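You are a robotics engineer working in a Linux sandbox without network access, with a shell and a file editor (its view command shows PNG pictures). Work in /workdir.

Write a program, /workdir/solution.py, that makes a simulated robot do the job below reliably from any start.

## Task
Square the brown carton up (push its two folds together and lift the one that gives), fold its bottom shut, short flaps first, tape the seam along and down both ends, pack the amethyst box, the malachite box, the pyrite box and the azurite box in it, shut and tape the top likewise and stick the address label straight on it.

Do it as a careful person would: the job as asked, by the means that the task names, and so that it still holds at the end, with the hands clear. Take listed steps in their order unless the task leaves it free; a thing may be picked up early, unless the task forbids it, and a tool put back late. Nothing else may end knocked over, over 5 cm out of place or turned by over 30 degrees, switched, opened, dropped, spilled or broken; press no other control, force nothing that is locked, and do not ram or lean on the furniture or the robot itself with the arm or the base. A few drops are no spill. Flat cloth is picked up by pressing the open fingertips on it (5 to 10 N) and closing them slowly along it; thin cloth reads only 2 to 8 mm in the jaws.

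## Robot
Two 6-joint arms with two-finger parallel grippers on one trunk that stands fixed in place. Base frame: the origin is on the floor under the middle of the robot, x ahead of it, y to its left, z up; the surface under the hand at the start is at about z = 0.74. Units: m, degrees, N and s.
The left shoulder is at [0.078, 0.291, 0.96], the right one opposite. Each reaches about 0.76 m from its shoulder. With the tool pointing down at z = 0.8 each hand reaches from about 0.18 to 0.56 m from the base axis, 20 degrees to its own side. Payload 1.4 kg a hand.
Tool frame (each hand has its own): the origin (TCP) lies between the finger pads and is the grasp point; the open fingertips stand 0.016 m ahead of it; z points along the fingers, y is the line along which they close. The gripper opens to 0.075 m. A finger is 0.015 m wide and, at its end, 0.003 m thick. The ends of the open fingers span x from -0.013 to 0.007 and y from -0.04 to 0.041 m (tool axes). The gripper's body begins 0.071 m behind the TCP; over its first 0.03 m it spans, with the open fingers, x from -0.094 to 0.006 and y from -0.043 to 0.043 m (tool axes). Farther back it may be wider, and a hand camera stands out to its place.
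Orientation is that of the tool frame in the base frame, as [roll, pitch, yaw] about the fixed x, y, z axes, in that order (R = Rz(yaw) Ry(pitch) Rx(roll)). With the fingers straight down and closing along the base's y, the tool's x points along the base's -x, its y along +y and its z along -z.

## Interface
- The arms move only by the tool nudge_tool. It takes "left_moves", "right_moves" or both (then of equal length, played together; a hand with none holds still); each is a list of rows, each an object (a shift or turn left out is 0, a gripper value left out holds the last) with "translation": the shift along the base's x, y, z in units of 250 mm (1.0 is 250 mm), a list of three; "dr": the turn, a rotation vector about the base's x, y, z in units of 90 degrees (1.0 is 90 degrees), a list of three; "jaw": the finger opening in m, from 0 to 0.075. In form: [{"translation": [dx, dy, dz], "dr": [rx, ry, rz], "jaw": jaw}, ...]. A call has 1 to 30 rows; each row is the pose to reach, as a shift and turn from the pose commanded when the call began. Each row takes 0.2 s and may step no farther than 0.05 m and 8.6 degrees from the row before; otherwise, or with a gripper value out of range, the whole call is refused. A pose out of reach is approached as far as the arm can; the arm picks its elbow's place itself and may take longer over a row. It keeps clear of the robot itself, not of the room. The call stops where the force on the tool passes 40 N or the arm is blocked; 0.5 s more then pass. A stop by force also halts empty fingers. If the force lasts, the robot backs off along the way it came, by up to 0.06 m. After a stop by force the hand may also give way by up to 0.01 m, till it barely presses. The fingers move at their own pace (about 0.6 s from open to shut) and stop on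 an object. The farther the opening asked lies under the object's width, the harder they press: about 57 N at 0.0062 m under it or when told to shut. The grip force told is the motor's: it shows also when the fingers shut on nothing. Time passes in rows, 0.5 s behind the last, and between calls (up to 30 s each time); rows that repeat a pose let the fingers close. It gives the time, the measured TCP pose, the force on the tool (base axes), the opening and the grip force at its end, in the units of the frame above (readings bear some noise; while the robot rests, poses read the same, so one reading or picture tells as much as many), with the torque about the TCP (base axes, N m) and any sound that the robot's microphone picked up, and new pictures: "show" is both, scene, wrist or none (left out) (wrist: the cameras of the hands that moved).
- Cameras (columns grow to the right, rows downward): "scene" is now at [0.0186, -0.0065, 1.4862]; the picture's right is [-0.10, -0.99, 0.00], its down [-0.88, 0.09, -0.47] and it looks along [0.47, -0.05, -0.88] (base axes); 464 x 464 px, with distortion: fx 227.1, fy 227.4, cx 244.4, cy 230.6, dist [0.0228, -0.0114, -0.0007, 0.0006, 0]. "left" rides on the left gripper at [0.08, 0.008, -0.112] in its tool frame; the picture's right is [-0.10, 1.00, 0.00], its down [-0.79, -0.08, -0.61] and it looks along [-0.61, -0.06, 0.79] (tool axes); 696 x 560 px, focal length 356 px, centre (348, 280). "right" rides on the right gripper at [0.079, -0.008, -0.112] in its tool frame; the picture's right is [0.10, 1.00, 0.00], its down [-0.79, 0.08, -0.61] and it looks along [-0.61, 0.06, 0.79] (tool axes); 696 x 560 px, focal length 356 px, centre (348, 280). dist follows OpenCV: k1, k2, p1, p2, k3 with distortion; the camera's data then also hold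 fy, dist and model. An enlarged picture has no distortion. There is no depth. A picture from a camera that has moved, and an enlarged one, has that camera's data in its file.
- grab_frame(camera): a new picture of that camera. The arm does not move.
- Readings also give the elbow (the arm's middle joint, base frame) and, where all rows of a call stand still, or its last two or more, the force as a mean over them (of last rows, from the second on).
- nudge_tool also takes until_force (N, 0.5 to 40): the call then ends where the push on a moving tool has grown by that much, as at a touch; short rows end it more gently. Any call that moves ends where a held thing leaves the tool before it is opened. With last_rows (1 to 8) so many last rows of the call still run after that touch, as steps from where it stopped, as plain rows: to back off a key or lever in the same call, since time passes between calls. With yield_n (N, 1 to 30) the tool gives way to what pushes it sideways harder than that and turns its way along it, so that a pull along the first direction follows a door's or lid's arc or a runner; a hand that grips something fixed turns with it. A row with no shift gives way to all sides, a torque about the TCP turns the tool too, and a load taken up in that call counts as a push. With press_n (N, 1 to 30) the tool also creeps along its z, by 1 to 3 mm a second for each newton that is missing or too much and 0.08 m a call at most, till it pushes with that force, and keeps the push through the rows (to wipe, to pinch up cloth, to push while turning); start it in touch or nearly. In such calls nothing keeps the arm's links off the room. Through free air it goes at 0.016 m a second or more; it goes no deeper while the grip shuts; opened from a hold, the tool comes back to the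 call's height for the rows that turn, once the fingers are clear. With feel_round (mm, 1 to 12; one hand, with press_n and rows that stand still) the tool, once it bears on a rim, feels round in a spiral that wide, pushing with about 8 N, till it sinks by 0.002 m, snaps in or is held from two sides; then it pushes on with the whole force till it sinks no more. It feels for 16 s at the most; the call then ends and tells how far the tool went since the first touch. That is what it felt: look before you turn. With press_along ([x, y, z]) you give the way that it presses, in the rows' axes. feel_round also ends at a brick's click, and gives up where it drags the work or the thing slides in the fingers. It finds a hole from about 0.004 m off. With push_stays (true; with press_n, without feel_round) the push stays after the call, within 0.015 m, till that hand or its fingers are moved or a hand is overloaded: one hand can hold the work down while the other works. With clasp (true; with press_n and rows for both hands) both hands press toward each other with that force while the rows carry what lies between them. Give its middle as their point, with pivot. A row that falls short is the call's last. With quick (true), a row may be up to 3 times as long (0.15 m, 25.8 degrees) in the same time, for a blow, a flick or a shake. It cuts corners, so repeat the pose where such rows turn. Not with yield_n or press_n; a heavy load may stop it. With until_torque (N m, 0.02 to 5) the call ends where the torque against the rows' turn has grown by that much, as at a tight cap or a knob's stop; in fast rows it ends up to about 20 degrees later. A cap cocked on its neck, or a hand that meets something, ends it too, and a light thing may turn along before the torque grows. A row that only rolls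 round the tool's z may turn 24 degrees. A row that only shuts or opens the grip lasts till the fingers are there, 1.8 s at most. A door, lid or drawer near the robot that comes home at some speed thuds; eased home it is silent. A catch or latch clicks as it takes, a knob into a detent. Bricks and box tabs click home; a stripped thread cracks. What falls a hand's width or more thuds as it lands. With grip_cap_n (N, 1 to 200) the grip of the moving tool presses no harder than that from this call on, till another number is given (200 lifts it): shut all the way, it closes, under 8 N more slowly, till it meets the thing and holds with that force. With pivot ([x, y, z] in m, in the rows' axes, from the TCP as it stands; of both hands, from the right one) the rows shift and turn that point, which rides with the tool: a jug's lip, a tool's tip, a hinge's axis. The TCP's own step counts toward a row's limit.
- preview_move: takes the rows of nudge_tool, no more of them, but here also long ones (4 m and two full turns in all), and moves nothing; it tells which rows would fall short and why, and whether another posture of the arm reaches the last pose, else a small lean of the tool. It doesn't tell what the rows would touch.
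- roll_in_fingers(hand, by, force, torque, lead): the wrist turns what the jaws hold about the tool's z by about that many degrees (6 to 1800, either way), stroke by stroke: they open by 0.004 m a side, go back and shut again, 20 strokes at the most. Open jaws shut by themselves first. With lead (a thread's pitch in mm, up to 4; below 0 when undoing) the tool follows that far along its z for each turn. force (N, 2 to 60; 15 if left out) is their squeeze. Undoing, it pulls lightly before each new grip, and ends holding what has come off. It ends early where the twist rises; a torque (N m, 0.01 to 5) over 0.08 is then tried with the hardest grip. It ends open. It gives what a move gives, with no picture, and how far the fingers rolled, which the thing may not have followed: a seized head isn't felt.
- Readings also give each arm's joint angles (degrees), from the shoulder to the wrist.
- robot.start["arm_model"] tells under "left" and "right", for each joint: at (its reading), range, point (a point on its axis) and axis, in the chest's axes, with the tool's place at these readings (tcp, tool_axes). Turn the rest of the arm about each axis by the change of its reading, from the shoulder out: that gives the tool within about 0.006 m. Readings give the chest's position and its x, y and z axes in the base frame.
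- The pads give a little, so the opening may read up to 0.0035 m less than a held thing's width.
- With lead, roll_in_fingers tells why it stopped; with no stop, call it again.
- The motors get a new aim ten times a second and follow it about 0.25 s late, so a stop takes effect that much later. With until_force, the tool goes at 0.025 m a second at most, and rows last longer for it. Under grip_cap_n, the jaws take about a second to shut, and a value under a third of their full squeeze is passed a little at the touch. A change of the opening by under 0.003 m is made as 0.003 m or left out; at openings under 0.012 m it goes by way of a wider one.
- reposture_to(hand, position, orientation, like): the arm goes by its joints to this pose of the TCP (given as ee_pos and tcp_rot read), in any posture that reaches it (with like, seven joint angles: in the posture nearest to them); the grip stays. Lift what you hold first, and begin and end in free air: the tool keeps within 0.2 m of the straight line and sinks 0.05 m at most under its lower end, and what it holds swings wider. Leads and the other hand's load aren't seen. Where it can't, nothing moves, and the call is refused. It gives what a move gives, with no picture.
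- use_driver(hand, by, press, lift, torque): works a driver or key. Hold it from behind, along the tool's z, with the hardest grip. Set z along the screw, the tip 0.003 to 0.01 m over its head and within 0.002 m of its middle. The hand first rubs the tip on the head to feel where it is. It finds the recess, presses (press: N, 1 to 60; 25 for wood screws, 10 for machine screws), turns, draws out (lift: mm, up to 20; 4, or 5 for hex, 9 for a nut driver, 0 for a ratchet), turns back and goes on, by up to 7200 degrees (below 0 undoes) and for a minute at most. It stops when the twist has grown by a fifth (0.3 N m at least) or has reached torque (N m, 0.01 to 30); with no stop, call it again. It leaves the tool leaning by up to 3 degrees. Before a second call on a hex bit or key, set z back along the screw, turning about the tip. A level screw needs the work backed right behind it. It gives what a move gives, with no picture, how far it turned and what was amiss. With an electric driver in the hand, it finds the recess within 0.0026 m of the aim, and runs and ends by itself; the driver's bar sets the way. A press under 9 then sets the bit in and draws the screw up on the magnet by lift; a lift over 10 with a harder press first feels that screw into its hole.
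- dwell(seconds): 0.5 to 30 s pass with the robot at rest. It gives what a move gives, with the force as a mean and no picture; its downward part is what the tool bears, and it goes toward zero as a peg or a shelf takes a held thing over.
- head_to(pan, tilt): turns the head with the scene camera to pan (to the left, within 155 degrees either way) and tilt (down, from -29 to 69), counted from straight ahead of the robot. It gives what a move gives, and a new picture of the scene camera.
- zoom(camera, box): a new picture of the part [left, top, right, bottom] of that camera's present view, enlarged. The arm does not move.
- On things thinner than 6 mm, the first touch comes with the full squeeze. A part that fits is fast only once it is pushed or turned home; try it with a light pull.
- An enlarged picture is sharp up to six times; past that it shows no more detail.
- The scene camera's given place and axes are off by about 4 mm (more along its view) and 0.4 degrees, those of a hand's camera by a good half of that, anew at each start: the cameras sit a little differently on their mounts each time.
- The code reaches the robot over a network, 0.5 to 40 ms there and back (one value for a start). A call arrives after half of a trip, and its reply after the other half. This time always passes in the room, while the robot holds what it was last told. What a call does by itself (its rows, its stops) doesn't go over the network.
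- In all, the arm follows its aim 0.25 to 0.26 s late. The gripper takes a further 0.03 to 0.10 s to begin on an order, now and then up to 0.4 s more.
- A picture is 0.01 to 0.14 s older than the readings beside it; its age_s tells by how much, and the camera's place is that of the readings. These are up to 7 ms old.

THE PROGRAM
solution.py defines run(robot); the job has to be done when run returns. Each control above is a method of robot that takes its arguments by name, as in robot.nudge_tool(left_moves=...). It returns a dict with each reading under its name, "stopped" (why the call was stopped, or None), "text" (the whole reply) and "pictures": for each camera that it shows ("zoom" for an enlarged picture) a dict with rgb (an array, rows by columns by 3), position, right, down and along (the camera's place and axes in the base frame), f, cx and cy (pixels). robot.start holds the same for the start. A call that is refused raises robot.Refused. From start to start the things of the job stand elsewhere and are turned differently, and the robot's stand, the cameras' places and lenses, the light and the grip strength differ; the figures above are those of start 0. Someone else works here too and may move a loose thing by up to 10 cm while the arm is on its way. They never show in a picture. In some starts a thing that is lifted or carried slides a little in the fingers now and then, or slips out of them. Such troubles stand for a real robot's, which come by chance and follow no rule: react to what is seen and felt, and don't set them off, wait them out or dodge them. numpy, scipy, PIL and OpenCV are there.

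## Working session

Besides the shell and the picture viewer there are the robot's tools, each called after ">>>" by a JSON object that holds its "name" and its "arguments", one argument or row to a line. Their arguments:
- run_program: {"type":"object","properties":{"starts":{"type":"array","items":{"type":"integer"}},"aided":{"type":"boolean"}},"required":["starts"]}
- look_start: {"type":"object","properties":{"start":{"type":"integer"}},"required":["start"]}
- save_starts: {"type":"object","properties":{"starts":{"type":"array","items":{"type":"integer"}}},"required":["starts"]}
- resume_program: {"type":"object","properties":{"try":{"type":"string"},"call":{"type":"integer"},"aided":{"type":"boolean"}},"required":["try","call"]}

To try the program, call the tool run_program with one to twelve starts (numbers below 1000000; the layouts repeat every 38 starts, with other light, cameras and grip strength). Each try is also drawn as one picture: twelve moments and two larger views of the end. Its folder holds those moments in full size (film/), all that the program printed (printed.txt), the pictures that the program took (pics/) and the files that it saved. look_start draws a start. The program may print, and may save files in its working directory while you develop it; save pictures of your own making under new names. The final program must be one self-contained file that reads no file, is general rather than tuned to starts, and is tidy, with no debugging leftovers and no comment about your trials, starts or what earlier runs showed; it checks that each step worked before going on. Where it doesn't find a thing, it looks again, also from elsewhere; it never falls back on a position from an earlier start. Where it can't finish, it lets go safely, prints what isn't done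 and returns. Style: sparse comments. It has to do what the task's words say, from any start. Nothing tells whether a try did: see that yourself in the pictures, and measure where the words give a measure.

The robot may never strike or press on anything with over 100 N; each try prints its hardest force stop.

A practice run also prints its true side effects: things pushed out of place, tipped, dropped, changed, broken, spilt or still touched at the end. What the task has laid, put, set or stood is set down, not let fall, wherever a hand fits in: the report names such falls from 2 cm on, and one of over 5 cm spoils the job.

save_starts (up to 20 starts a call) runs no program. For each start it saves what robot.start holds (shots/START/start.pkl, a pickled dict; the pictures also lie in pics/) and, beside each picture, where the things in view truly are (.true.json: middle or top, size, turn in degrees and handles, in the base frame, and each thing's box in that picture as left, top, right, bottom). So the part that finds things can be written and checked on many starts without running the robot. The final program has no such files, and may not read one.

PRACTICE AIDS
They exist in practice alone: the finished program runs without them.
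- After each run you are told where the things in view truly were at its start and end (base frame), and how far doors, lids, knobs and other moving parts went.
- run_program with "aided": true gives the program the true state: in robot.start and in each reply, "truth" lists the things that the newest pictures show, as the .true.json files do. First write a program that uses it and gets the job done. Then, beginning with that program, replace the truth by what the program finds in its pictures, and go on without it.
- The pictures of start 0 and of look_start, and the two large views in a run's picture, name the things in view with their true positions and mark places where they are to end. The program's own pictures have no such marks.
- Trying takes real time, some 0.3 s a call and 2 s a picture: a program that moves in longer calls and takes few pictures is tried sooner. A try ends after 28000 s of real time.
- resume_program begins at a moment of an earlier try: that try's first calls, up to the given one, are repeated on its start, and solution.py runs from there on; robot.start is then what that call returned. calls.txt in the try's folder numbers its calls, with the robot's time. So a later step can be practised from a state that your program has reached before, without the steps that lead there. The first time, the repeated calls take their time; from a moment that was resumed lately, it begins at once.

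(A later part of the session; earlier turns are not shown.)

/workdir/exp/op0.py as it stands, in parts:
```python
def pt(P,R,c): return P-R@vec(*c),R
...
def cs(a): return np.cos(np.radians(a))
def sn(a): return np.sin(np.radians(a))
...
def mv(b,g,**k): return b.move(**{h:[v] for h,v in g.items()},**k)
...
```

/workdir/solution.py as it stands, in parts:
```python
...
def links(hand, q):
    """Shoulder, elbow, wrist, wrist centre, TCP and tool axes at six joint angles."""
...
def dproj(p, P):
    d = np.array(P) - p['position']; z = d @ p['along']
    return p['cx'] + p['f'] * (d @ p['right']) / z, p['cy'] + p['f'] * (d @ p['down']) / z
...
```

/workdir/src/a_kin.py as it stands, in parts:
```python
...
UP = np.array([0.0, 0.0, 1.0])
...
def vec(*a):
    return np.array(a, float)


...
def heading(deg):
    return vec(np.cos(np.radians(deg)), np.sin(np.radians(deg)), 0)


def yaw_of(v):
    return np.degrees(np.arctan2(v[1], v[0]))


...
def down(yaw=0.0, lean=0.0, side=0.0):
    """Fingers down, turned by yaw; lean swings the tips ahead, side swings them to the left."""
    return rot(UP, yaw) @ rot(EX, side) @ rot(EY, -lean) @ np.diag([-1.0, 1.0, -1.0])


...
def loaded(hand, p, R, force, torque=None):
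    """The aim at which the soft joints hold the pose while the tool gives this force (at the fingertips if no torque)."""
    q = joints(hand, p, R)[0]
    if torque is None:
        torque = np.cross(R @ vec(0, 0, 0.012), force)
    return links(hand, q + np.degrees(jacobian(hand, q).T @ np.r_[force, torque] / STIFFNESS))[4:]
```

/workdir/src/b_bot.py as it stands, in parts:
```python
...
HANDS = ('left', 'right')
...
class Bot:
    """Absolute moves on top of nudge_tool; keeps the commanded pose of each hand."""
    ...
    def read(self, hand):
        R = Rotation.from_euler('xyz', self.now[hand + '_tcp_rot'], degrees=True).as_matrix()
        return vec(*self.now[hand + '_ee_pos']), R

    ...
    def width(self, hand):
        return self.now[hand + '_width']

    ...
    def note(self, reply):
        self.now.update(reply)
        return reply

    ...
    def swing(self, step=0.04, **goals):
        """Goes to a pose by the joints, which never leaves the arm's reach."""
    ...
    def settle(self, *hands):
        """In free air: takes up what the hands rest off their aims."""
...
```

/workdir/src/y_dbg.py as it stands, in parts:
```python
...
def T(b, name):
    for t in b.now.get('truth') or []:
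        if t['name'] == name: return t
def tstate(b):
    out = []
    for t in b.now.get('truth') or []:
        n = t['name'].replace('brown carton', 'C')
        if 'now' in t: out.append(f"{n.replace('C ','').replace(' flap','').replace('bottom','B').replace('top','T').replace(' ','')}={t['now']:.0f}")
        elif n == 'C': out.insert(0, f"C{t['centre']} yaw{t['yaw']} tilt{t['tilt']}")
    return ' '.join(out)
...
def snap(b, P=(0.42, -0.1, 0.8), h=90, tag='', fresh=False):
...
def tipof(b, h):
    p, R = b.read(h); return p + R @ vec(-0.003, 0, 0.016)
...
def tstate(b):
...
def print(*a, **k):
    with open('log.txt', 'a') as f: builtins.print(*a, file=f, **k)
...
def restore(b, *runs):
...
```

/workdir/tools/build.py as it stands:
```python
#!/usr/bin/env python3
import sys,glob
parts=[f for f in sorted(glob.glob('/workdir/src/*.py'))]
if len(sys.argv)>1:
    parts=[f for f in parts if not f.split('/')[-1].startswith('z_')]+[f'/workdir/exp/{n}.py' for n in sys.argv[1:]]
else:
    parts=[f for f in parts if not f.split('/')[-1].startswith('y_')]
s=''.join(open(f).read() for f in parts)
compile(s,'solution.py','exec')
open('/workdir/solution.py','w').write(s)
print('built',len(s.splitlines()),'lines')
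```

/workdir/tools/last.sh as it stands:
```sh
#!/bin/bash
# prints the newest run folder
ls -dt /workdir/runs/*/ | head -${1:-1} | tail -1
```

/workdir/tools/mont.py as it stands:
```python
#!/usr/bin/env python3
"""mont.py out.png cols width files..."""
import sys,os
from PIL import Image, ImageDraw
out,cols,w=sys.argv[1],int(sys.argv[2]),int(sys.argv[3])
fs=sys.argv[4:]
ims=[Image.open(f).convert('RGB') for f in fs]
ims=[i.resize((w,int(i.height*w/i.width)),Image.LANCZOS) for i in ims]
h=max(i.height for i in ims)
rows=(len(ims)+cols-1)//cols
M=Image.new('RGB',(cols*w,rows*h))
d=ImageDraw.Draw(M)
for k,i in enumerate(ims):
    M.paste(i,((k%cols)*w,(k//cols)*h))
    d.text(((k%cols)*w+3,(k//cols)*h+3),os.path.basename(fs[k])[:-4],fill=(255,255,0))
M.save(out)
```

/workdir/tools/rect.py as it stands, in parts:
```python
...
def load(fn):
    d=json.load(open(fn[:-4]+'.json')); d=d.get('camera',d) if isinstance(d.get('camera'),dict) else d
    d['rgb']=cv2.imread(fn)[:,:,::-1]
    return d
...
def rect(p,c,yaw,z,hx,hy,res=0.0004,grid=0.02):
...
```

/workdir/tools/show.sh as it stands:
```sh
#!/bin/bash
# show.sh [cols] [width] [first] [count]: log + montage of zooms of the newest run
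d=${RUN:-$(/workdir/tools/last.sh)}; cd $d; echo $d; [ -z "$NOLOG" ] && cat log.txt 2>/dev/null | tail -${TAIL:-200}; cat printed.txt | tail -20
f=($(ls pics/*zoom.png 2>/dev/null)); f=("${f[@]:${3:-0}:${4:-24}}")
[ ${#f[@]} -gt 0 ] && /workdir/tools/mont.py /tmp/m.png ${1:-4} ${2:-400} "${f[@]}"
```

```bash
cd /workdir && tools/show.sh 5 300 -5 | cut -c1-170
```

```text
/workdir/runs/046_start4/
-5 C[0.319, -0.139, 0.79] y89 t90 W 90/90/90  2/1/1/1
5 C[0.319, -0.138, 0.79] y89 t90 W 90/90/90  5/6/1/1
20 C[0.319, -0.138, 0.79] y89 t90 W 90/90/90  16/17/1/1
40 C[0.319, -0.138, 0.79] y89 t90 W 90/90/90  40/40/1/1
60 C[0.319, -0.138, 0.79] y89 t90 W 90/90/90  60/62/1/1
80 C[0.319, -0.138, 0.79] y89 t90 W 90/90/90  81/84/1/1
100 C[0.319, -0.138, 0.79] y89 t90 W 90/90/90  103/103/1/0
125 C[0.32, -0.138, 0.79] y89 t90 W 90/90/90 B 108/109/1/-3
[] t=354.1 |l tip[407 -35 819] e[11 -30 26] a8 F[-1 -1 4] w75 |r tip[405 -241 819] e[13 20 18] a7 F[-1 0 10] w75 
      C[0.32, -0.138, 0.79] y89 t90 W 90/90/90 B(l/r/f/b) 90/90/90/90 T(l/r/f/b) 108/109/1/-3
0.055 C[0.321, -0.137, 0.79] y89 t90 W 90/90/90  110/113/1/-5 0.0551 0.0551 0.1 0.2
0.04 C[0.322, -0.136, 0.79] y89 t90 W 90/90/90  112/115/1/-4 0.04 0.0408 0.1 4.0
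0.028 C[0.323, -0.137, 0.791] y89 t91 W 90/90/90 123/127/1/-5 0.0289 0.0292 3.9 6.2
0.02 C[0.326, -0.138, 0.792] y89 t91 W 90/90/90 136/140/1/-4 0.0197 0.0203 4.5 5.6
0.014 C[0.329, -0.137, 0.794] y89 t92 W 90/90/90 149/152/1/-3 0.0138 0.0146 5.2 2.9
[] t=360.5 |l tip[417 -37 819] e[0 0 0] a0 F[0 -0 0] w14 |r tip[418 -238 821] e[0 0 0] a0 F[0 1 0] w15 
      C[0.329, -0.137, 0.794] y89 t92 W 90/90/90 B(l/r/f/b) 90/90/90/90 T(l/r/f/b) 149/152/1/-3
open C[0.331, -0.136, 0.79] y89 t90 W 90/90/90  114/112/1/-2
110 C[0.329, -0.135, 0.79] y89 t90 W 90/90/90  111/109/1/-1
90 C[0.327, -0.135, 0.79] y89 t90 W 90/90/90  96/96/1/-1
70 C[0.327, -0.135, 0.79] y89 t90 W 90/90/90  86/82/1/-1
[] t=369.3 |l tip[401 -40 900] e[-4 -1 -5] a1 F[-0 -0 -1] w75 |r tip[398 -240 900] e[-4 -1 -5] a1 F[0 0 0] w75 
      C[0.327, -0.135, 0.79] y89 t90 W 90/90/90 B(l/r/f/b) 90/90/90/? T(l/r/f/b) 86/82/1/-1
-5 l f0.0 lag3 r f0.0 lag1 C[0.318, -0.149, 0.79] y94 t90 W 90/90/90   86/82/2/1
3 l f2.0 lag3 r f2.0 lag-1 C[0.318, -0.147, 0.79] y93 t90 W 90/90/90   86/82/7/7
12 l f4.0 lag1 r f4.0 lag-4 C[0.317, -0.146, 0.79] y93 t90 W 90/90/90   86/82/15/14
24 l f5.0 lag2 r f5.0 lag3 C[0.315, -0.146, 0.79] y92 t90 W 90/90/90   86/82/25/16
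36 l f6.0 lag4 r f6.0 lag12 C[0.315, -0.146, 0.79] y92 t90 W 89/89/91   86/83/31/19
36 l f6.4 lag-1 r f7.2 lag8 C[0.315, -0.146, 0.79] y92 t90 W 89/89/91   86/84/35/23
48 l f6.4 lag6 r f7.9 lag16 C[0.315, -0.146, 0.79] y92 t90 W 89/89/91   86/84/38/25
48 l f6.9 lag3 r f9.0 lag13 C[0.315, -0.146, 0.79] y92 t90 W 89/89/91   87/85/41/29
60 l f7.3 lag2 r f9.0 lag-9 C[0.315, -0.146, 0.79] y92 t90 W 89/89/91   88/88/56/68
75 l f7.5 lag-1 r f8.1 lag-8 C[0.315, -0.146, 0.79] y92 t90 W 89/89/91   89/89/74/82
90 l f7.4 lag2 r f7.3 lag-2 C[0.315, -0.146, 0.79] y92 t90 W 89/89/91   90/90/85/90
[] t=382.8 |l tip[357 -139 844] e[4 -39 43] a11 F[-4 -1 8] w0 |r tip[416 -145 840] e[15 17 20] a6 F[1 0 8] w0 
      C[0.315, -0.146, 0.79] y92 t90 W 89/89/91 B(l/r/f/b) 90/90/90/? T(l/r/f/b) 90/90/85/90
80  89/90/81/87
65  89/89/73/73
50  88/88/54/54
25  87/87/43/47
[] t=388.5 |l tip[336 -136 941] e[1 3 -11] a1 F[-0 2 -1] w0 |r tip[445 -135 945] e[-2 3 -7] a1 F[-2 -0 -2] w0 
      C[0.319, -0.146, 0.79] y92 t90 W 89/89/91 B(l/r/f/b) 90/90/90/? T(l/r/f/b) 87/87/43/47
```

View /tmp/m.png

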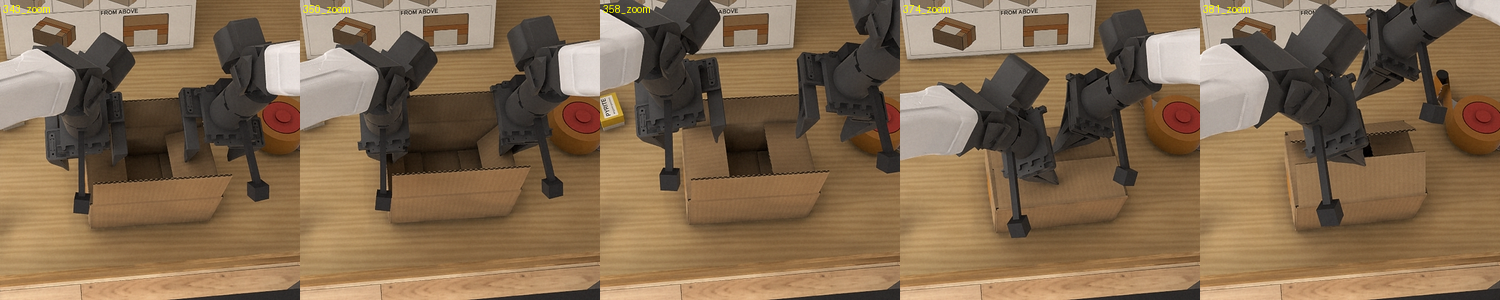

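```bash
cd /workdir && cat > exp/fl7.py <<'EOF'

def pinch_aims(M,fwd,e,a,f):
    out={}
    r=np.interp(a,[30,80,125],[0.056,0.046,0.046])
    for h,s in (('left',1),('right',-1)):
        n=e*s; w=0.006; R=down(yaw_of(fwd),14,-s*np.interp(a,[30,110],[24,4]))
        P=M-UP*0.004-n*0.106+n*(r*sn(a)-w*cs(a))+UP*(r*cs(a)+w*sn(a))-fwd*0.022
        out[h]=(*loaded(h,*pt(P,R,(-0.003,-s*0.039,0.013)),(n*cs(a)-UP*sn(a))*f),0.075)
    return out
def run(robot):
    b=Bot(robot); restore(b,'044_start4'); M=vec(0.391,-0.139,0.839); fwd=heading(-1); e=np.cross(fwd,UP)
    top=lambda: tstate(b)[:42]+tstate(b).split('T(l/r/f/b)')[1]
    def over(z,j,f): return {h:(*loaded(h,*pt(M-UP*z-e*s*0.102-fwd*0.022,down(yaw_of(fwd),14,-s*4),(-0.003,0,0.013)),-UP*f),j) for h,s in (('left',1),('right',-1))}
    g=pinch_aims(M,fwd,e,-20,0); b.swing(**{h:(p+UP*0.04,R,j) for h,(p,R,j) in g.items()}); mv(b,g); b.settle(*HANDS)
    for a,f in ((-5,0),(5,2),(20,3.5),(40,4),(60,4.5)):
        mv(b,pinch_aims(M,fwd,e,a,f),step=0.012); print(a,top())
    for js,wait in (((0.055,0.035),0),((0.055,0.035),15),((0.055,0.03,0.018),0),((0.055,0.03,0.012),0),((0.055,0.03,0.012),15)):
        for a,f in ((80,4),(100,4),(125,4)):
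            mv(b,pinch_aims(M,fwd,e,a,f),step=0.012)
        print(a,top())
        for j in js:
            mv(b,over(0.036,j,2),hold=2); print('  ',j,top(),b.width('left'),b.width('right'),b.now['left_grasp_force'],b.now['right_grasp_force'],np.round(tipof(b,'left')-M,3))
        if wait: b.note(robot.dwell(seconds=wait))
        snap(b,(0.4,-0.14,0.85),70,'',True)
        mv(b,over(0.03,0.075,1),hold=3); print('open',top())
        for a in (110,90,70,50): mv(b,pinch_aims(M,fwd,e,a,0),step=0.008); print(a,top())
EOF
tools/build.py op0 tp0 fl5 fl7
```

```text
built 481 lines
```

>>> {"name": "resume_program", "arguments": {
  "try": "044_start4",
  "call": 275,
  "aided": true
}}

```text
start 4: the program ran to its end; ended at 444 s after 72 calls; force stops 0; side effects: none; picture: runs/047_start4/film.png
truly, at the start (base frame, m): brown carton middle [0.43, -0.035, 0.742], turned -90.0 degrees; amethyst box middle [0.335, 0.172, 0.757], turned -85.0 degrees; brown carton inside top [0.387, -0.035, 0.813], turned -90.0 degrees; malachite box middle [0.328, 0.37, 0.757], turned -53.0 degrees; pyrite box middle [0.577, 0.111, 0.757], turned 16.0 degrees; azurite box middle [0.462, 0.319, 0.757], turned -9.0 degrees; address label middle [0.56, 0.22, 0.815], turned -90.0 degrees; brown carton left bottom flap middle [0.35, 0.0, 0.748], turned to 0.0 degrees (shut 90.0, open 0.0); brown carton front bottom flap middle [0.346, -0.035, 0.742], turned to 0.0 degrees (shut 90.0, open 0.0); brown carton left wall middle [0.429, 0.0, 0.748], turned to 2.0 degrees (shut 90.0, open 0.0); brown carton back bottom flap middle [0.346, -0.175, 0.751], turned to 0.0 degrees (shut 90.0, open 0.0); brown carton back wall middle [0.43, -0.175, 0.751], turned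 to 178.0 degrees (shut 90.0, open 0.0); brown carton left top flap middle [0.509, 0.0, 0.748], turned to 0.0 degrees (shut 90.0, open 0.0); brown carton front top flap middle [0.513, -0.035, 0.742], turned to 0.0 degrees (shut 90.0, open 0.0); label feeder middle [0.586, 0.22, 0.777], turned -90.0 degrees; brown carton back top flap middle [0.513, -0.175, 0.751], turned to 0.0 degrees (shut 90.0, open 0.0)
truly, at the end (base frame, m): brown carton middle [0.321, -0.141, 0.79], turned 90.0 degrees; amethyst box middle [0.335, 0.172, 0.757], turned -85.0 degrees; malachite box middle [0.328, 0.37, 0.757], turned -53.0 degrees; pyrite box middle [0.577, 0.111, 0.757], turned 16.0 degrees; azurite box middle [0.462, 0.319, 0.757], turned -9.0 degrees; address label middle [0.56, 0.22, 0.815], turned -90.0 degrees; brown carton right top flap middle [0.393, -0.068, 0.826], turned to 102.7 degrees (shut 90.0, open 0.0); brown carton left top flap middle [0.392, -0.212, 0.827], turned to 101.4 degrees (shut 90.0, open 0.0); brown carton right wall middle [0.393, -0.034, 0.79], turned to 89.5 degrees (shut 90.0, open 0.0); brown carton left wall middle [0.392, -0.247, 0.79], turned to 89.5 degrees (shut 90.0, open 0.0); brown carton front top flap middle [0.321, -0.141, 0.874], turned to 0.6 degrees (shut 90.0, open 0.0); brown carton right bottom flap middle [0.393, -0.069, 0.746], turned to 89.8 degrees (shut 90.0, open 0.0); brown carton left bottom flap middle [0.392, -0.212, 0.746], turned to 89.8 degrees (shut 90.0, open 0.0); brown carton back top flap middle [0.464, -0.14, 0.874], turned to 0.8 degrees (shut 90.0, open 0.0); brown carton front bottom flap middle [0.356, -0.141, 0.742], turned to 90.1 degrees (shut 90.0, open 0.0); brown carton back wall middle [0.464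, -0.14, 0.79], turned to 90.5 degrees (shut 90.0, open 0.0)
truly, parts that move: brown carton left bottom flap turns from 90 (shut) to 0 (open) degrees: 0 at the start, 0 to 90 on the way, 89.8 at the end; brown carton front bottom flap turns from 90 (shut) to 0 (open) degrees: 0 at the start, 0 to 90.3 on the way, 90.1 at the end; brown carton left wall turns from 90 (shut) to 0 (open) degrees: 2 at the start, 2 to 89.5 on the way, 89.5 at the end; brown carton back bottom flap turns from 90 (shut) to 0 (open) degrees: 0 at the start, 0 to 90.3 on the way, 90.1 at the end; brown carton back wall turns from 90 (shut) to 0 (open) degrees: 178 at the start, 90.5 to 178 on the way, 90.5 at the end; brown carton left top flap turns from 90 (shut) to 0 (open) degrees: 0 at the start, 0 to 167.5 on the way, 101.4 at the end; brown carton front top flap turns from 90 (shut) to 0 (open) degrees: 0 at the start, 0 to 0.6 on the way, 0.6 at the end; brown carton back top flap turns from 90 (shut) to 0 (open) degrees: 0 at the start, 0 to 0.8 on the way, 0.8 at the end
```

```bash
cd /workdir && tools/show.sh 5 300 -5 | grep -v '^\[\]\|^      C' | cut -c1-130
```

```text
/workdir/runs/047_start4/
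-5 C[0.319, -0.139, 0.79] y89 t90 W 90/90/90  2/1/1/1
5 C[0.319, -0.137, 0.79] y90 t90 W 90/90/90  5/6/1/1
20 C[0.32, -0.137, 0.79] y90 t90 W 90/90/90 B 16/20/1/1
40 C[0.32, -0.137, 0.79] y90 t90 W 90/90/90 B 39/42/1/1
60 C[0.32, -0.137, 0.79] y90 t90 W 90/90/90 B 60/63/1/1
125 C[0.32, -0.137, 0.79] y90 t90 W 90/90/90 B 128/126/1/?
   0.055 C[0.32, -0.137, 0.79] y90 t90 W 90/90/90 B 134/128/1/? 0.0548 0.0551 0.0 0.8 [-0.018  0.096 -0.035]
   0.035 C[0.32, -0.14, 0.79] y90 t90 W 90/90/90 B( 138/135/1/? 0.0354 0.0354 1.8 1.1 [-0.018  0.093 -0.035]
open C[0.32, -0.14, 0.79] y90 t90 W 90/90/90 B( 124/122/1/1
110 C[0.32, -0.14, 0.79] y90 t90 W 90/90/90 B( 112/110/1/1
90 C[0.32, -0.14, 0.79] y90 t90 W 90/90/90 B( 97/94/1/1
70 C[0.32, -0.14, 0.79] y90 t90 W 90/90/90 B( 80/79/1/1
50 C[0.32, -0.14, 0.79] y90 t90 W 90/90/90 B( 75/73/1/1
125 C[0.319, -0.14, 0.79] y90 t90 W 90/90/90 B 134/135/1/1
   0.055 C[0.32, -0.139, 0.79] y90 t90 W 90/90/90 B 138/131/1/1 0.0551 0.0551 1.0 0.3 [-0.018  0.098 -0.036]
   0.035 C[0.319, -0.141, 0.79] y90 t90 W 90/90/90  142/136/1/1 0.0351 0.0351 0.2 0.8 [-0.017  0.093 -0.035]
open C[0.319, -0.14, 0.79] y90 t90 W 90/90/90 B 128/123/1/1
110 C[0.319, -0.141, 0.79] y90 t90 W 90/90/90  114/113/1/1
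90 C[0.319, -0.14, 0.79] y90 t90 W 90/90/90 B 98/95/1/1
70 C[0.319, -0.14, 0.79] y90 t90 W 90/90/90 B 86/81/1/1
50 C[0.319, -0.14, 0.79] y90 t90 W 90/90/90 B 86/81/1/1
125 C[0.319, -0.14, 0.79] y90 t90 W 90/90/90 B 133/138/1/1
   0.055 C[0.32, -0.14, 0.79] y90 t90 W 90/90/90 B( 138/137/1/1 0.0551 0.0551 0.4 0.5 [-0.02   0.099 -0.04 ]
   0.03 C[0.32, -0.141, 0.79] y90 t90 W 90/90/90 B 145/144/1/1 0.0305 0.0302 2.1 0.8 [-0.018  0.093 -0.039]
   0.018 C[0.32, -0.139, 0.79] y90 t90 W 90/90/90 B 160/159/1/1 0.0181 0.0178 2.1 2.1 [-0.018  0.1   -0.041]
open C[0.32, -0.139, 0.79] y90 t90 W 90/90/90 B 129/131/1/1
110 C[0.32, -0.139, 0.79] y90 t90 W 90/90/90 B 116/116/1/1
90 C[0.32, -0.139, 0.79] y90 t90 W 90/90/90 B 99/99/1/1
70 C[0.32, -0.139, 0.79] y90 t90 W 90/90/90 B 93/92/1/1
50 C[0.32, -0.139, 0.79] y90 t90 W 90/90/90 B 93/92/1/1
125 C[0.32, -0.139, 0.79] y90 t90 W 90/90/90 B 136/143/1/1
   0.055 C[0.32, -0.139, 0.79] y90 t90 W 90/90/90 B 140/138/1/1 0.0548 0.0548 0.2 0.1 [-0.019  0.1   -0.04 ]
   0.03 C[0.321, -0.139, 0.79] y90 t90 W 90/90/90  150/149/1/1 0.03 0.0297 0.9 0.7 [-0.018  0.098 -0.041]
   0.012 C[0.32, -0.139, 0.79] y90 t90 W 90/90/90 B 168/167/1/1 0.0124 0.0122 1.9 1.8 [-0.019  0.103 -0.041]
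open C[0.32, -0.139, 0.79] y90 t90 W 90/90/90 B 131/133/1/1
110 C[0.32, -0.14, 0.79] y90 t90 W 90/90/90 B( 117/118/1/1
90 C[0.32, -0.139, 0.79] y90 t90 W 90/90/90 B 99/100/1/1
70 C[0.32, -0.139, 0.79] y90 t90 W 90/90/90 B 96/96/1/1
50 C[0.32, -0.139, 0.79] y90 t90 W 90/90/90 B 96/96/1/1
125 C[0.32, -0.14, 0.79] y90 t90 W 90/90/90 B( 137/144/1/1
   0.055 C[0.32, -0.141, 0.79] y90 t90 W 90/90/90 B 140/141/1/1 0.0551 0.0548 0.1 0.3 [-0.021  0.101 -0.042]
   0.03 C[0.322, -0.141, 0.79] y90 t90 W 90/90/90  148/148/1/1 0.0302 0.03 0.8 0.5 [-0.019  0.096 -0.041]
   0.012 C[0.32, -0.14, 0.79] y90 t90 W 90/90/90 B( 167/169/1/1 0.0127 0.0124 4.1 2.8 [-0.02   0.103 -0.042]
open C[0.32, -0.14, 0.79] y90 t90 W 90/90/90 B( 131/133/1/1
110 C[0.321, -0.141, 0.79] y90 t90 W 90/90/90  117/120/1/1
90 C[0.321, -0.141, 0.79] y90 t90 W 90/90/90  102/103/1/1
70 C[0.321, -0.141, 0.79] y90 t90 W 90/90/90  101/103/1/1
50 C[0.321, -0.141, 0.79] y90 t90 W 90/90/90  101/103/1/1
```

```bash
cd /workdir && cat tools/rect.py tools/layouts.py; ls shots | tr '\n' ' '; ls shots/4 shots/4/pics
```

```text
import numpy as np, cv2, json, sys
def load(fn):
    d=json.load(open(fn[:-4]+'.json')); d=d.get('camera',d) if isinstance(d.get('camera'),dict) else d
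    d['rgb']=cv2.imread(fn)[:,:,::-1]
    return d
def proj(p,P):
    d=P-np.array(p['position']); z=d@np.array(p['along'])
    x=(d@np.array(p['right']))/z; y=(d@np.array(p['down']))/z
    if p.get('dist') is not None:
        k1,k2,p1,p2,k3=p['dist']; r=x*x+y*y; s=1+k1*r+k2*r*r+k3*r**3
        x,y=x*s+2*p1*x*y+p2*(r+2*x*x),y*s+p1*(r+2*y*y)+2*p2*x*y
    return p['cx']+p['f']*x,p['cy']+p.get('fy',p['f'])*y
def rect(p,c,yaw,z,hx,hy,res=0.0004,grid=0.02):
    a=np.radians(yaw); ex=np.array([np.cos(a),np.sin(a),0]); ey=np.array([-np.sin(a),np.cos(a),0])
    X,Y=np.meshgrid(np.arange(-hx,hx,res),np.arange(hy,-hy,-res))
    P=np.array([c[0],c[1],z])+X[...,None]*ex+Y[...,None]*ey
    u,v=proj(p,P)
    im=cv2.remap(np.ascontiguousarray(p['rgb']),u.astype('f4'),v.astype('f4'),cv2.INTER_CUBIC)
    if grid:
        for x in np.arange(-round(hx/grid),round(hx/grid)+1)*grid:
            for y in np.arange(-round(hy/grid),round(hy/grid)+1)*grid:
                cv2.circle(im,(int((x+hx)/res),int((hy-y)/res)),3 if abs(x)+abs(y)<1e-6 else 1,(0,255,255),-1)
    return im
import json,glob,numpy as np
L={}
for s in range(38):
    d={}
    for f in glob.glob(f'/workdir/shots/{s}/pics/*.true.json'):
        for t in json.load(open(f))['things']: d[t['name']]=t
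    L[s]=d
0 1 10 11 12 13 14 15 16 17 18 19 2 20 21 22 23 24 25 26 27 28 29 3 30 31 32 33 34 35 36 37 4 5 6 7 8 9 shots/4:
pics
start.pkl

shots/4/pics:
000_left.json
000_left.png
000_left.true.json
000_right.json
000_right.png
000_right.true.json
000_scene.json
000_scene.png
000_scene.true.json
```

```bash
cd /workdir && cat > /tmp/lay.py <<'EOF'
import sys; sys.path.insert(0,'/workdir/tools')
from rect import *
exec(open('/workdir/tools/layouts.py').read())
ims=[]
for s in range(38):
    p=load(f'/workdir/shots/{s}/pics/000_scene.png')
    im=rect(p,(0.45,-0.08),-90,0.74,0.62,0.37,res=0.004,grid=0).copy()
    for x in (0.2,0.3,0.4): cv2.line(im,(0,int((0.82-x)/0.004)),(8,int((0.82-x)/0.004)),(0,255,255),1)
    cv2.circle(im,(int((0.54+0.13)/0.004),int((0.82-0.38)/0.004)),int(0.132/0.004),(0,255,0),1)
    cv2.putText(im,str(s),(2,14),0,0.5,(255,255,0),2)
    ims.append(im[:185,:310])
while len(ims)%6: ims.append(ims[0]*0)
cv2.imwrite('/tmp/m.png',np.vstack([np.hstack(ims[i:i+6]) for i in range(0,len(ims),6)])[:,:,::-1])
EOF
python3 /tmp/lay.py
```

```text
(no output)
```

View /tmp/m.png

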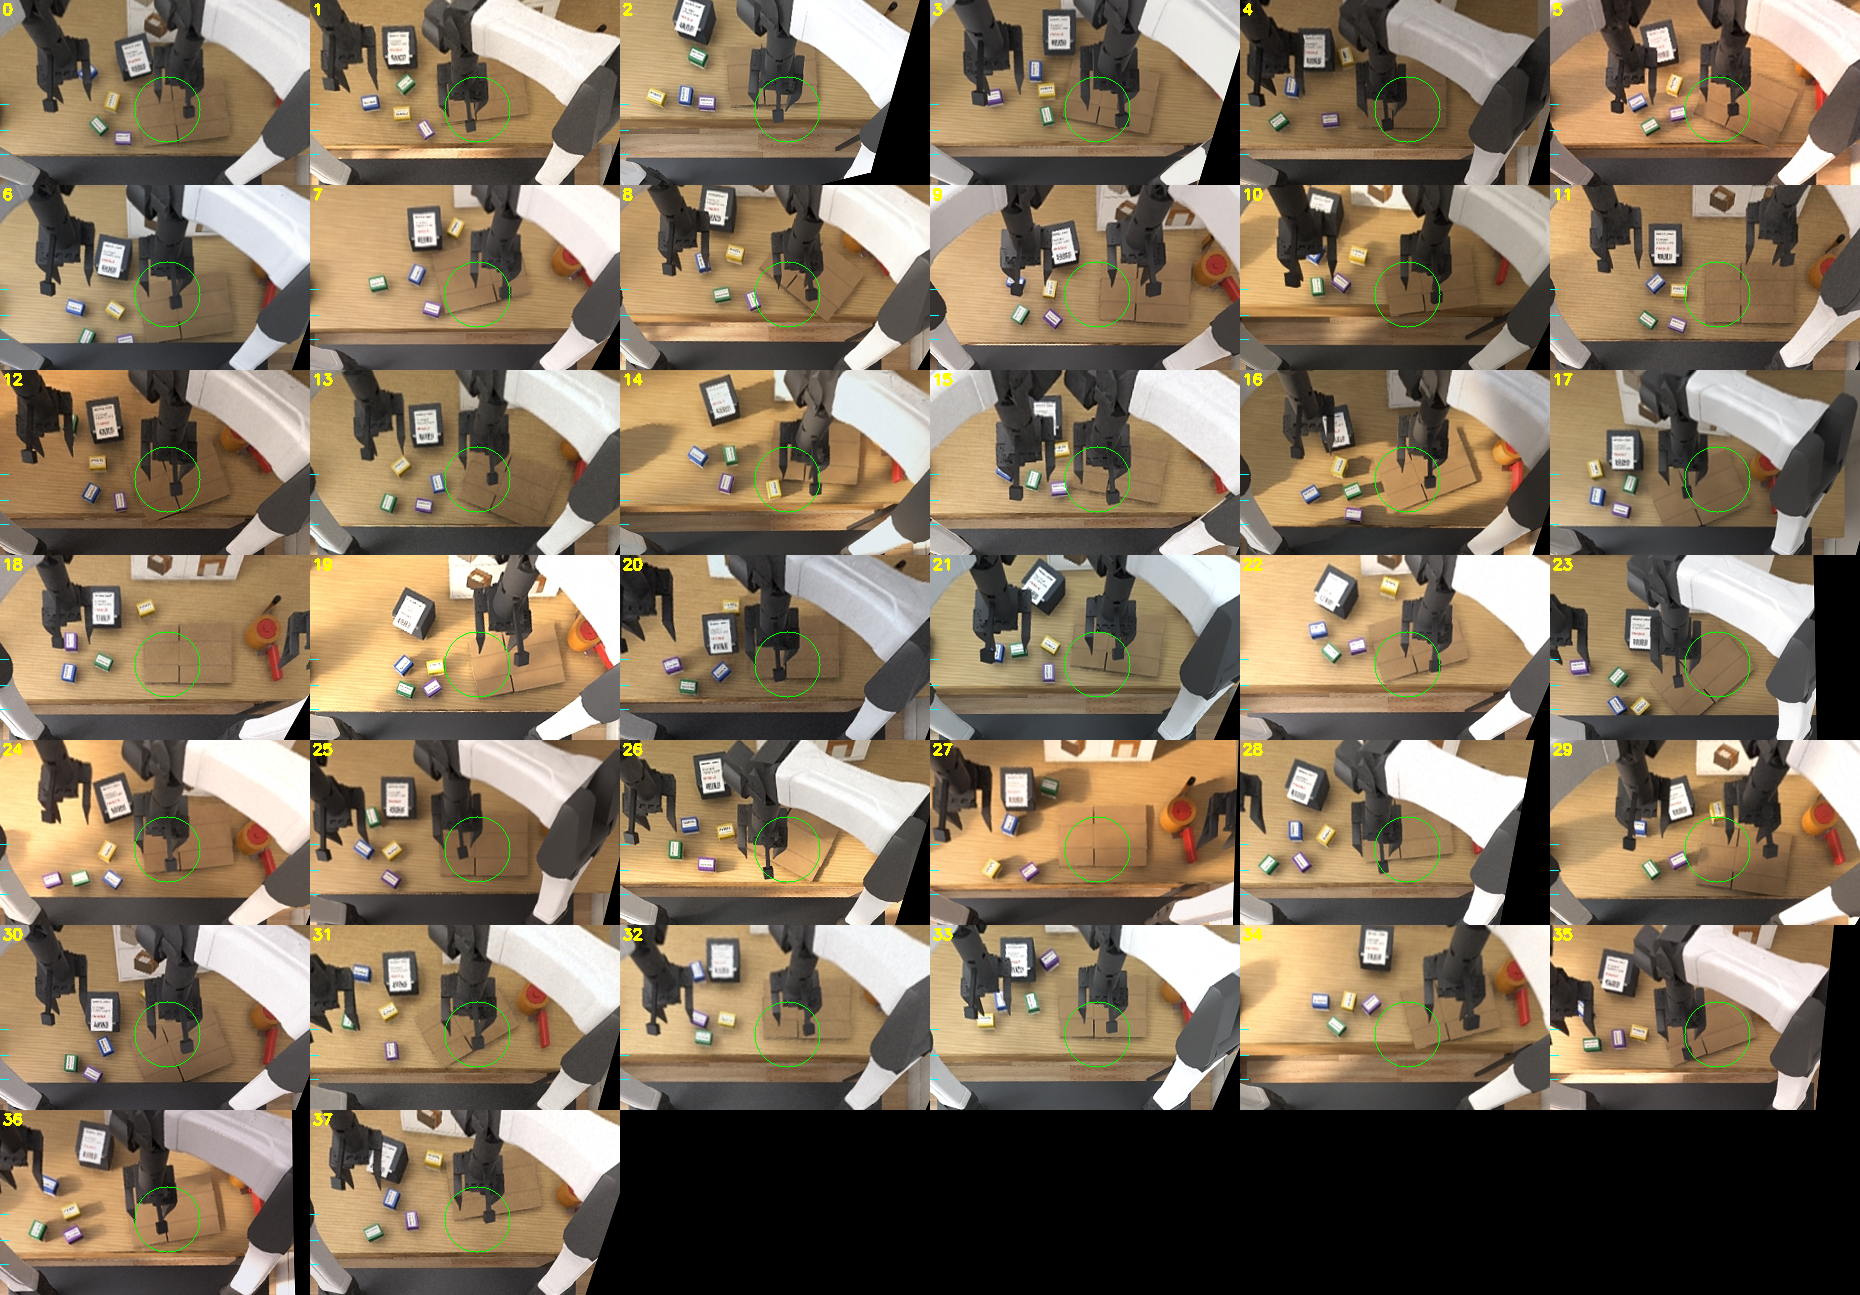

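```bash
cd /workdir && cat > exp/survey.py <<'EOF'

def run(robot):
    b=Bot(robot)
    q=vec(-75,-15,125,62,90,-30)
    b.swing(left=links('left',q)[4:],right=links('right',q)[4:])
    r=b.note(robot.head_to(pan=-10,tilt=58))
    out={'scene':r['pictures']['scene'],'truth':r['truth'],'zooms':[],'now':{k:v for k,v in r.items() if k not in ('pictures','truth')}}
    for P in ((0.46,0.2,0.75),(0.43,-0.17,0.75),(0.43,-0.48,0.75)):
        u,v=dproj(out['scene'],P); h=78
        r=robot.zoom(camera='scene',box=[int(u-h),int(v-h),int(u+h),int(v+h)])
        out['zooms'].append((r['pictures']['zoom'],r['truth']))
    pickle.dump(out,open('survey.pkl','wb'))
    robot.head_to(pan=150,tilt=-25)
EOF
tools/build.py survey; cat > /tmp/c.py <<'EOF'
exec(open('/workdir/solution.py').read())
import builtins; print=builtins.print
print(links('left',vec(-75,-15,125,62,90,-30))[:5])
EOF
python3 /tmp/c.py; ls -d runs/*/survey.pkl
```

```text
built 391 lines
(array([0.0652, 0.3193, 0.96  ]), array([0.0475, 0.2533, 1.215 ]), array([0.1124, 0.4955, 1.1876]), array([0.115 , 0.5054, 1.1142]), array([0.09  , 0.497 , 0.9443]))
runs/006_start14/survey.pkl
runs/006_start7/survey.pkl
```

>>> {"name": "run_program", "arguments": {
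  "starts": [0,1,2,3],
  "aided": true
}}

```text
start 0: the program ran to its end; ended at 8 s after 6 calls; force stops 0; side effects: none; picture: runs/048_start0/film.png
truly, at the start (base frame, m): brown carton middle [0.355, -0.125, 0.742], turned -83.0 degrees; amethyst box middle [0.255, 0.045, 0.757], turned -91.0 degrees; brown carton inside top [0.313, -0.13, 0.813], turned -83.0 degrees; malachite box middle [0.302, 0.14, 0.757], turned 43.0 degrees; pyrite box middle [0.398, 0.086, 0.757], turned -17.0 degrees; azurite box middle [0.509, 0.182, 0.757], turned -46.0 degrees; address label middle [0.527, -0.007, 0.815], turned -74.0 degrees; brown carton left bottom flap middle [0.271, -0.1, 0.748], turned to 0.0 degrees (shut 90.0, open 0.0); brown carton left wall middle [0.351, -0.09, 0.748], turned to 2.0 degrees (shut 90.0, open 0.0); brown carton front bottom flap middle [0.272, -0.135, 0.742], turned to 0.0 degrees (shut 90.0, open 0.0); brown carton left top flap middle [0.43, -0.079, 0.748], turned to 0.0 degrees (shut 90.0, open 0.0); brown carton front top flap middle [0.438, -0.114, 0.742], turned to 0.0 degrees (shut 90.0, open 0.0); brown carton back bottom flap middle [0.29, -0.274, 0.751], turned to 0.0 degrees (shut 90.0, open 0.0); brown carton back wall middle [0.373, -0.263, 0.751], turned to 178.0 degrees (shut 90.0, open 0.0); brown carton back top flap middle [0.457, -0.252, 0.751], turned to 0.0 degrees (shut 90.0, open 0.0); label feeder middle [0.552, 0.0, 0.777], turned -74.0 degrees
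truly, at the end (base frame, m): brown carton middle [0.355, -0.125, 0.742], turned -83.0 degrees; amethyst box middle [0.255, 0.045, 0.757], turned -91.0 degrees; brown carton inside top [0.313, -0.13, 0.813], turned -83.0 degrees; malachite box middle [0.302, 0.14, 0.757], turned 43.0 degrees; pyrite box middle [0.398, 0.086, 0.757], turned -17.0 degrees; azurite box middle [0.509, 0.182, 0.757], turned -46.0 degrees; address label middle [0.527, -0.007, 0.815], turned -74.0 degrees; brown carton right bottom flap middle [0.299, -0.308, 0.744], turned to -0.0 degrees (shut 90.0, open 0.0); brown carton back bottom flap middle [0.29, -0.274, 0.751], turned to 0.0 degrees (shut 90.0, open 0.0); brown carton back wall middle [0.373, -0.263, 0.751], turned to 178.0 degrees (shut 90.0, open 0.0)
truly, parts that move: brown carton left bottom flap turns from 90 (shut) to 0 (open) degrees: 0 at the start, 0 to 0 on the way, 0 at the end; brown carton left wall turns from 90 (shut) to 0 (open) degrees: 2 at the start, 2 to 2 on the way, 2 at the end; brown carton front bottom flap turns from 90 (shut) to 0 (open) degrees: 0 at the start, 0 to 0 on the way, 0 at the end; brown carton left top flap turns from 90 (shut) to 0 (open) degrees: 0 at the start, 0 to 0 on the way, 0 at the end; brown carton front top flap turns from 90 (shut) to 0 (open) degrees: 0 at the start, 0 to 0 on the way, 0 at the end; brown carton back bottom flap turns from 90 (shut) to 0 (open) degrees: 0 at the start, 0 to 0 on the way, 0 at the end; brown carton back wall turns from 90 (shut) to 0 (open) degrees: 178 at the start, 178 to 178 on the way, 178 at the end; brown carton back top flap turns from 90 (shut) to 0 (open) degrees: 0 at the start, 0 to 0 on the way, 0 at the end

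start 1: the program ran to its end; ended at 9 s after 6 calls; force stops 0; side effects: none; picture: runs/048_start1/film.png
truly, at the start (base frame, m): brown carton middle [0.452, -0.073, 0.742], turned -83.0 degrees; amethyst box middle [0.296, 0.078, 0.757], turned -148.0 degrees; brown carton inside top [0.41, -0.078, 0.813], turned -83.0 degrees; malachite box middle [0.474, 0.156, 0.757], turned 132.0 degrees; pyrite box middle [0.358, 0.169, 0.757], turned 94.0 degrees; azurite box middle [0.402, 0.293, 0.757], turned 99.0 degrees; address label middle [0.574, 0.171, 0.815], turned -89.0 degrees; brown carton left bottom flap middle [0.368, -0.048, 0.748], turned to 0.0 degrees (shut 90.0, open 0.0); brown carton front bottom flap middle [0.369, -0.083, 0.742], turned to 0.0 degrees (shut 90.0, open 0.0); brown carton left wall middle [0.448, -0.038, 0.748], turned to 2.0 degrees (shut 90.0, open 0.0); brown carton back bottom flap middle [0.385, -0.222, 0.751], turned to 0.0 degrees (shut 90.0, open 0.0); brown carton left top flap middle [0.527, -0.029, 0.748], turned to 0.0 degrees (shut 90.0, open 0.0); brown carton back wall middle [0.468, -0.212, 0.751], turned to 178.0 degrees (shut 90.0, open 0.0); brown carton front top flap middle [0.535, -0.063, 0.742], turned to 0.0 degrees (shut 90.0, open 0.0); label feeder middle [0.6, 0.172, 0.777], turned -89.0 degrees; brown carton back top flap middle [0.552, -0.202, 0.751], turned to 0.0 degrees (shut 90.0, open 0.0)
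truly, at the end (base frame, m): brown carton middle [0.452, -0.073, 0.742], turned -83.0 degrees; amethyst box middle [0.296, 0.078, 0.757], turned -148.0 degrees; brown carton inside top [0.41, -0.078, 0.813], turned -83.0 degrees; malachite box middle [0.474, 0.156, 0.757], turned 132.0 degrees; pyrite box middle [0.358, 0.169, 0.757], turned 94.0 degrees; azurite box middle [0.402, 0.293, 0.757], turned 99.0 degrees; address label middle [0.574, 0.171, 0.815], turned -89.0 degrees; brown carton right bottom flap middle [0.393, -0.256, 0.744], turned to -0.0 degrees (shut 90.0, open 0.0); brown carton back bottom flap middle [0.385, -0.222, 0.751], turned to 0.0 degrees (shut 90.0, open 0.0)
truly, parts that move: brown carton left bottom flap turns from 90 (shut) to 0 (open) degrees: 0 at the start, 0 to 0 on the way, 0 at the end; brown carton front bottom flap turns from 90 (shut) to 0 (open) degrees: 0 at the start, 0 to 0 on the way, 0 at the end; brown carton left wall turns from 90 (shut) to 0 (open) degrees: 2 at the start, 2 to 2 on the way, 2 at the end; brown carton back bottom flap turns from 90 (shut) to 0 (open) degrees: 0 at the start, 0 to 0 on the way, 0 at the end; brown carton left top flap turns from 90 (shut) to 0 (open) degrees: 0 at the start, 0 to 0 on the way, 0 at the end; brown carton back wall turns from 90 (shut) to 0 (open) degrees: 178 at the start, 178 to 178 on the way, 178 at the end; brown carton front top flap turns from 90 (shut) to 0 (open) degrees: 0 at the start, 0 to 0 on the way, 0 at the end; brown carton back top flap turns from 90 (shut) to 0 (open) degrees: 0 at the start, 0 to 0 on the way, 0 at the end

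start 2: the program ran to its end; ended at 9 s after 6 calls; force stops 0; side effects: none; picture: runs/048_start2/film.png
truly, at the start (base frame, m): brown carton middle [0.508, -0.002, 0.742], turned -87.0 degrees; amethyst box middle [0.393, 0.181, 0.757], turned -93.0 degrees; brown carton inside top [0.466, -0.005, 0.813], turned -87.0 degrees; malachite box middle [0.57, 0.215, 0.757], turned -116.0 degrees; pyrite box middle [0.414, 0.374, 0.757], turned -112.0 degrees; azurite box middle [0.421, 0.263, 0.757], turned -8.0 degrees; address label middle [0.672, 0.23, 0.815], turned -108.0 degrees; brown carton front bottom flap middle [0.425, -0.007, 0.742], turned to 0.0 degrees (shut 90.0, open 0.0); brown carton left bottom flap middle [0.427, 0.028, 0.748], turned to 0.0 degrees (shut 90.0, open 0.0); brown carton back bottom flap middle [0.432, -0.147, 0.751], turned to 0.0 degrees (shut 90.0, open 0.0); brown carton left wall middle [0.507, 0.033, 0.748], turned to 2.0 degrees (shut 90.0, open 0.0); brown carton back wall middle [0.516, -0.142, 0.751], turned to 178.0 degrees (shut 90.0, open 0.0); brown carton left top flap middle [0.586, 0.037, 0.748], turned to 0.0 degrees (shut 90.0, open 0.0); brown carton front top flap middle [0.592, 0.002, 0.742], turned to 0.0 degrees (shut 90.0, open 0.0); brown carton back top flap middle [0.6, -0.138, 0.751], turned to 0.0 degrees (shut 90.0, open 0.0)
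truly, at the end (base frame, m): brown carton middle [0.508, -0.002, 0.742], turned -87.0 degrees; amethyst box middle [0.393, 0.181, 0.757], turned -93.0 degrees; malachite box middle [0.57, 0.215, 0.757], turned -116.0 degrees; pyrite box middle [0.414, 0.374, 0.757], turned -112.0 degrees; azurite box middle [0.421, 0.263, 0.757], turned -8.0 degrees; address label middle [0.672, 0.23, 0.815], turned -108.0 degrees
truly, parts that move: brown carton front bottom flap turns from 90 (shut) to 0 (open) degrees: 0 at the start, 0 to 0 on the way, 0 at the end; brown carton left bottom flap turns from 90 (shut) to 0 (open) degrees: 0 at the start, 0 to 0 on the way, 0 at the end; brown carton back bottom flap turns from 90 (shut) to 0 (open) degrees: 0 at the start, 0 to 0 on the way, 0 at the end; brown carton left wall turns from 90 (shut) to 0 (open) degrees: 2 at the start, 2 to 2 on the way, 2 at the end; brown carton back wall turns from 90 (shut) to 0 (open) degrees: 178 at the start, 178 to 178 on the way, 178 at the end; brown carton left top flap turns from 90 (shut) to 0 (open) degrees: 0 at the start, 0 to 0 on the way, 0 at the end; brown carton front top flap turns from 90 (shut) to 0 (open) degrees: 0 at the start, 0 to 0 on the way, 0 at the end; brown carton back top flap turns from 90 (shut) to 0 (open) degrees: 0 at the start, 0 to 0 on the way, 0 at the end

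start 3: the program ran to its end; ended at 8 s after 6 calls; force stops 0; side effects: none; picture: runs/048_start3/film.png
truly, at the start (base frame, m): brown carton middle [0.435, -0.104, 0.742], turned -101.0 degrees; amethyst box middle [0.411, 0.28, 0.757], turned -79.0 degrees; brown carton inside top [0.394, -0.096, 0.813], turned -101.0 degrees; malachite box middle [0.339, 0.076, 0.757], turned 13.0 degrees; pyrite box middle [0.433, 0.075, 0.757], turned -85.0 degrees; azurite box middle [0.511, 0.119, 0.757], turned -2.0 degrees; address label middle [0.611, 0.027, 0.815], turned -90.0 degrees; brown carton left bottom flap middle [0.364, -0.055, 0.748], turned to 0.0 degrees (shut 90.0, open 0.0); brown carton front bottom flap middle [0.353, -0.088, 0.742], turned to 0.0 degrees (shut 90.0, open 0.0); brown carton back bottom flap middle [0.326, -0.226, 0.751], turned to 0.0 degrees (shut 90.0, open 0.0); brown carton left wall middle [0.442, -0.07, 0.748], turned to 2.0 degrees (shut 90.0, open 0.0); brown carton back wall middle [0.409, -0.242, 0.751], turned to 178.0 degrees (shut 90.0, open 0.0); brown carton left top flap middle [0.521, -0.085, 0.748], turned to 0.0 degrees (shut 90.0, open 0.0); brown carton front top flap middle [0.518, -0.12, 0.742], turned to 0.0 degrees (shut 90.0, open 0.0); brown carton back top flap middle [0.491, -0.258, 0.751], turned to 0.0 degrees (shut 90.0, open 0.0); label feeder middle [0.637, 0.027, 0.777], turned -90.0 degrees
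truly, at the end (base frame, m): brown carton middle [0.435, -0.104, 0.742], turned -101.0 degrees; amethyst box middle [0.411, 0.28, 0.757], turned -79.0 degrees; brown carton inside top [0.394, -0.096, 0.813], turned -101.0 degrees; malachite box middle [0.339, 0.076, 0.757], turned 13.0 degrees; pyrite box middle [0.433, 0.075, 0.757], turned -85.0 degrees; azurite box middle [0.511, 0.119, 0.757], turned -2.0 degrees; address label middle [0.611, 0.027, 0.815], turned -90.0 degrees; brown carton right bottom flap middle [0.324, -0.261, 0.744], turned to -0.0 degrees (shut 90.0, open 0.0); brown carton back bottom flap middle [0.326, -0.226, 0.751], turned to 0.0 degrees (shut 90.0, open 0.0); brown carton right wall middle [0.402, -0.276, 0.744], turned to 2.0 degrees (shut 90.0, open 0.0)
truly, parts that move: brown carton left bottom flap turns from 90 (shut) to 0 (open) degrees: 0 at the start, 0 to 0 on the way, 0 at the end; brown carton front bottom flap turns from 90 (shut) to 0 (open) degrees: 0 at the start, 0 to 0 on the way, 0 at the end; brown carton back bottom flap turns from 90 (shut) to 0 (open) degrees: 0 at the start, 0 to 0 on the way, 0 at the end; brown carton left wall turns from 90 (shut) to 0 (open) degrees: 2 at the start, 2 to 2 on the way, 2 at the end; brown carton back wall turns from 90 (shut) to 0 (open) degrees: 178 at the start, 178 to 178 on the way, 178 at the end; brown carton left top flap turns from 90 (shut) to 0 (open) degrees: 0 at the start, 0 to 0 on the way, 0 at the end; brown carton front top flap turns from 90 (shut) to 0 (open) degrees: 0 at the start, 0 to 0 on the way, 0 at the end; brown carton back top flap turns from 90 (shut) to 0 (open) degrees: 0 at the start, 0 to 0 on the way, 0 at the end
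```

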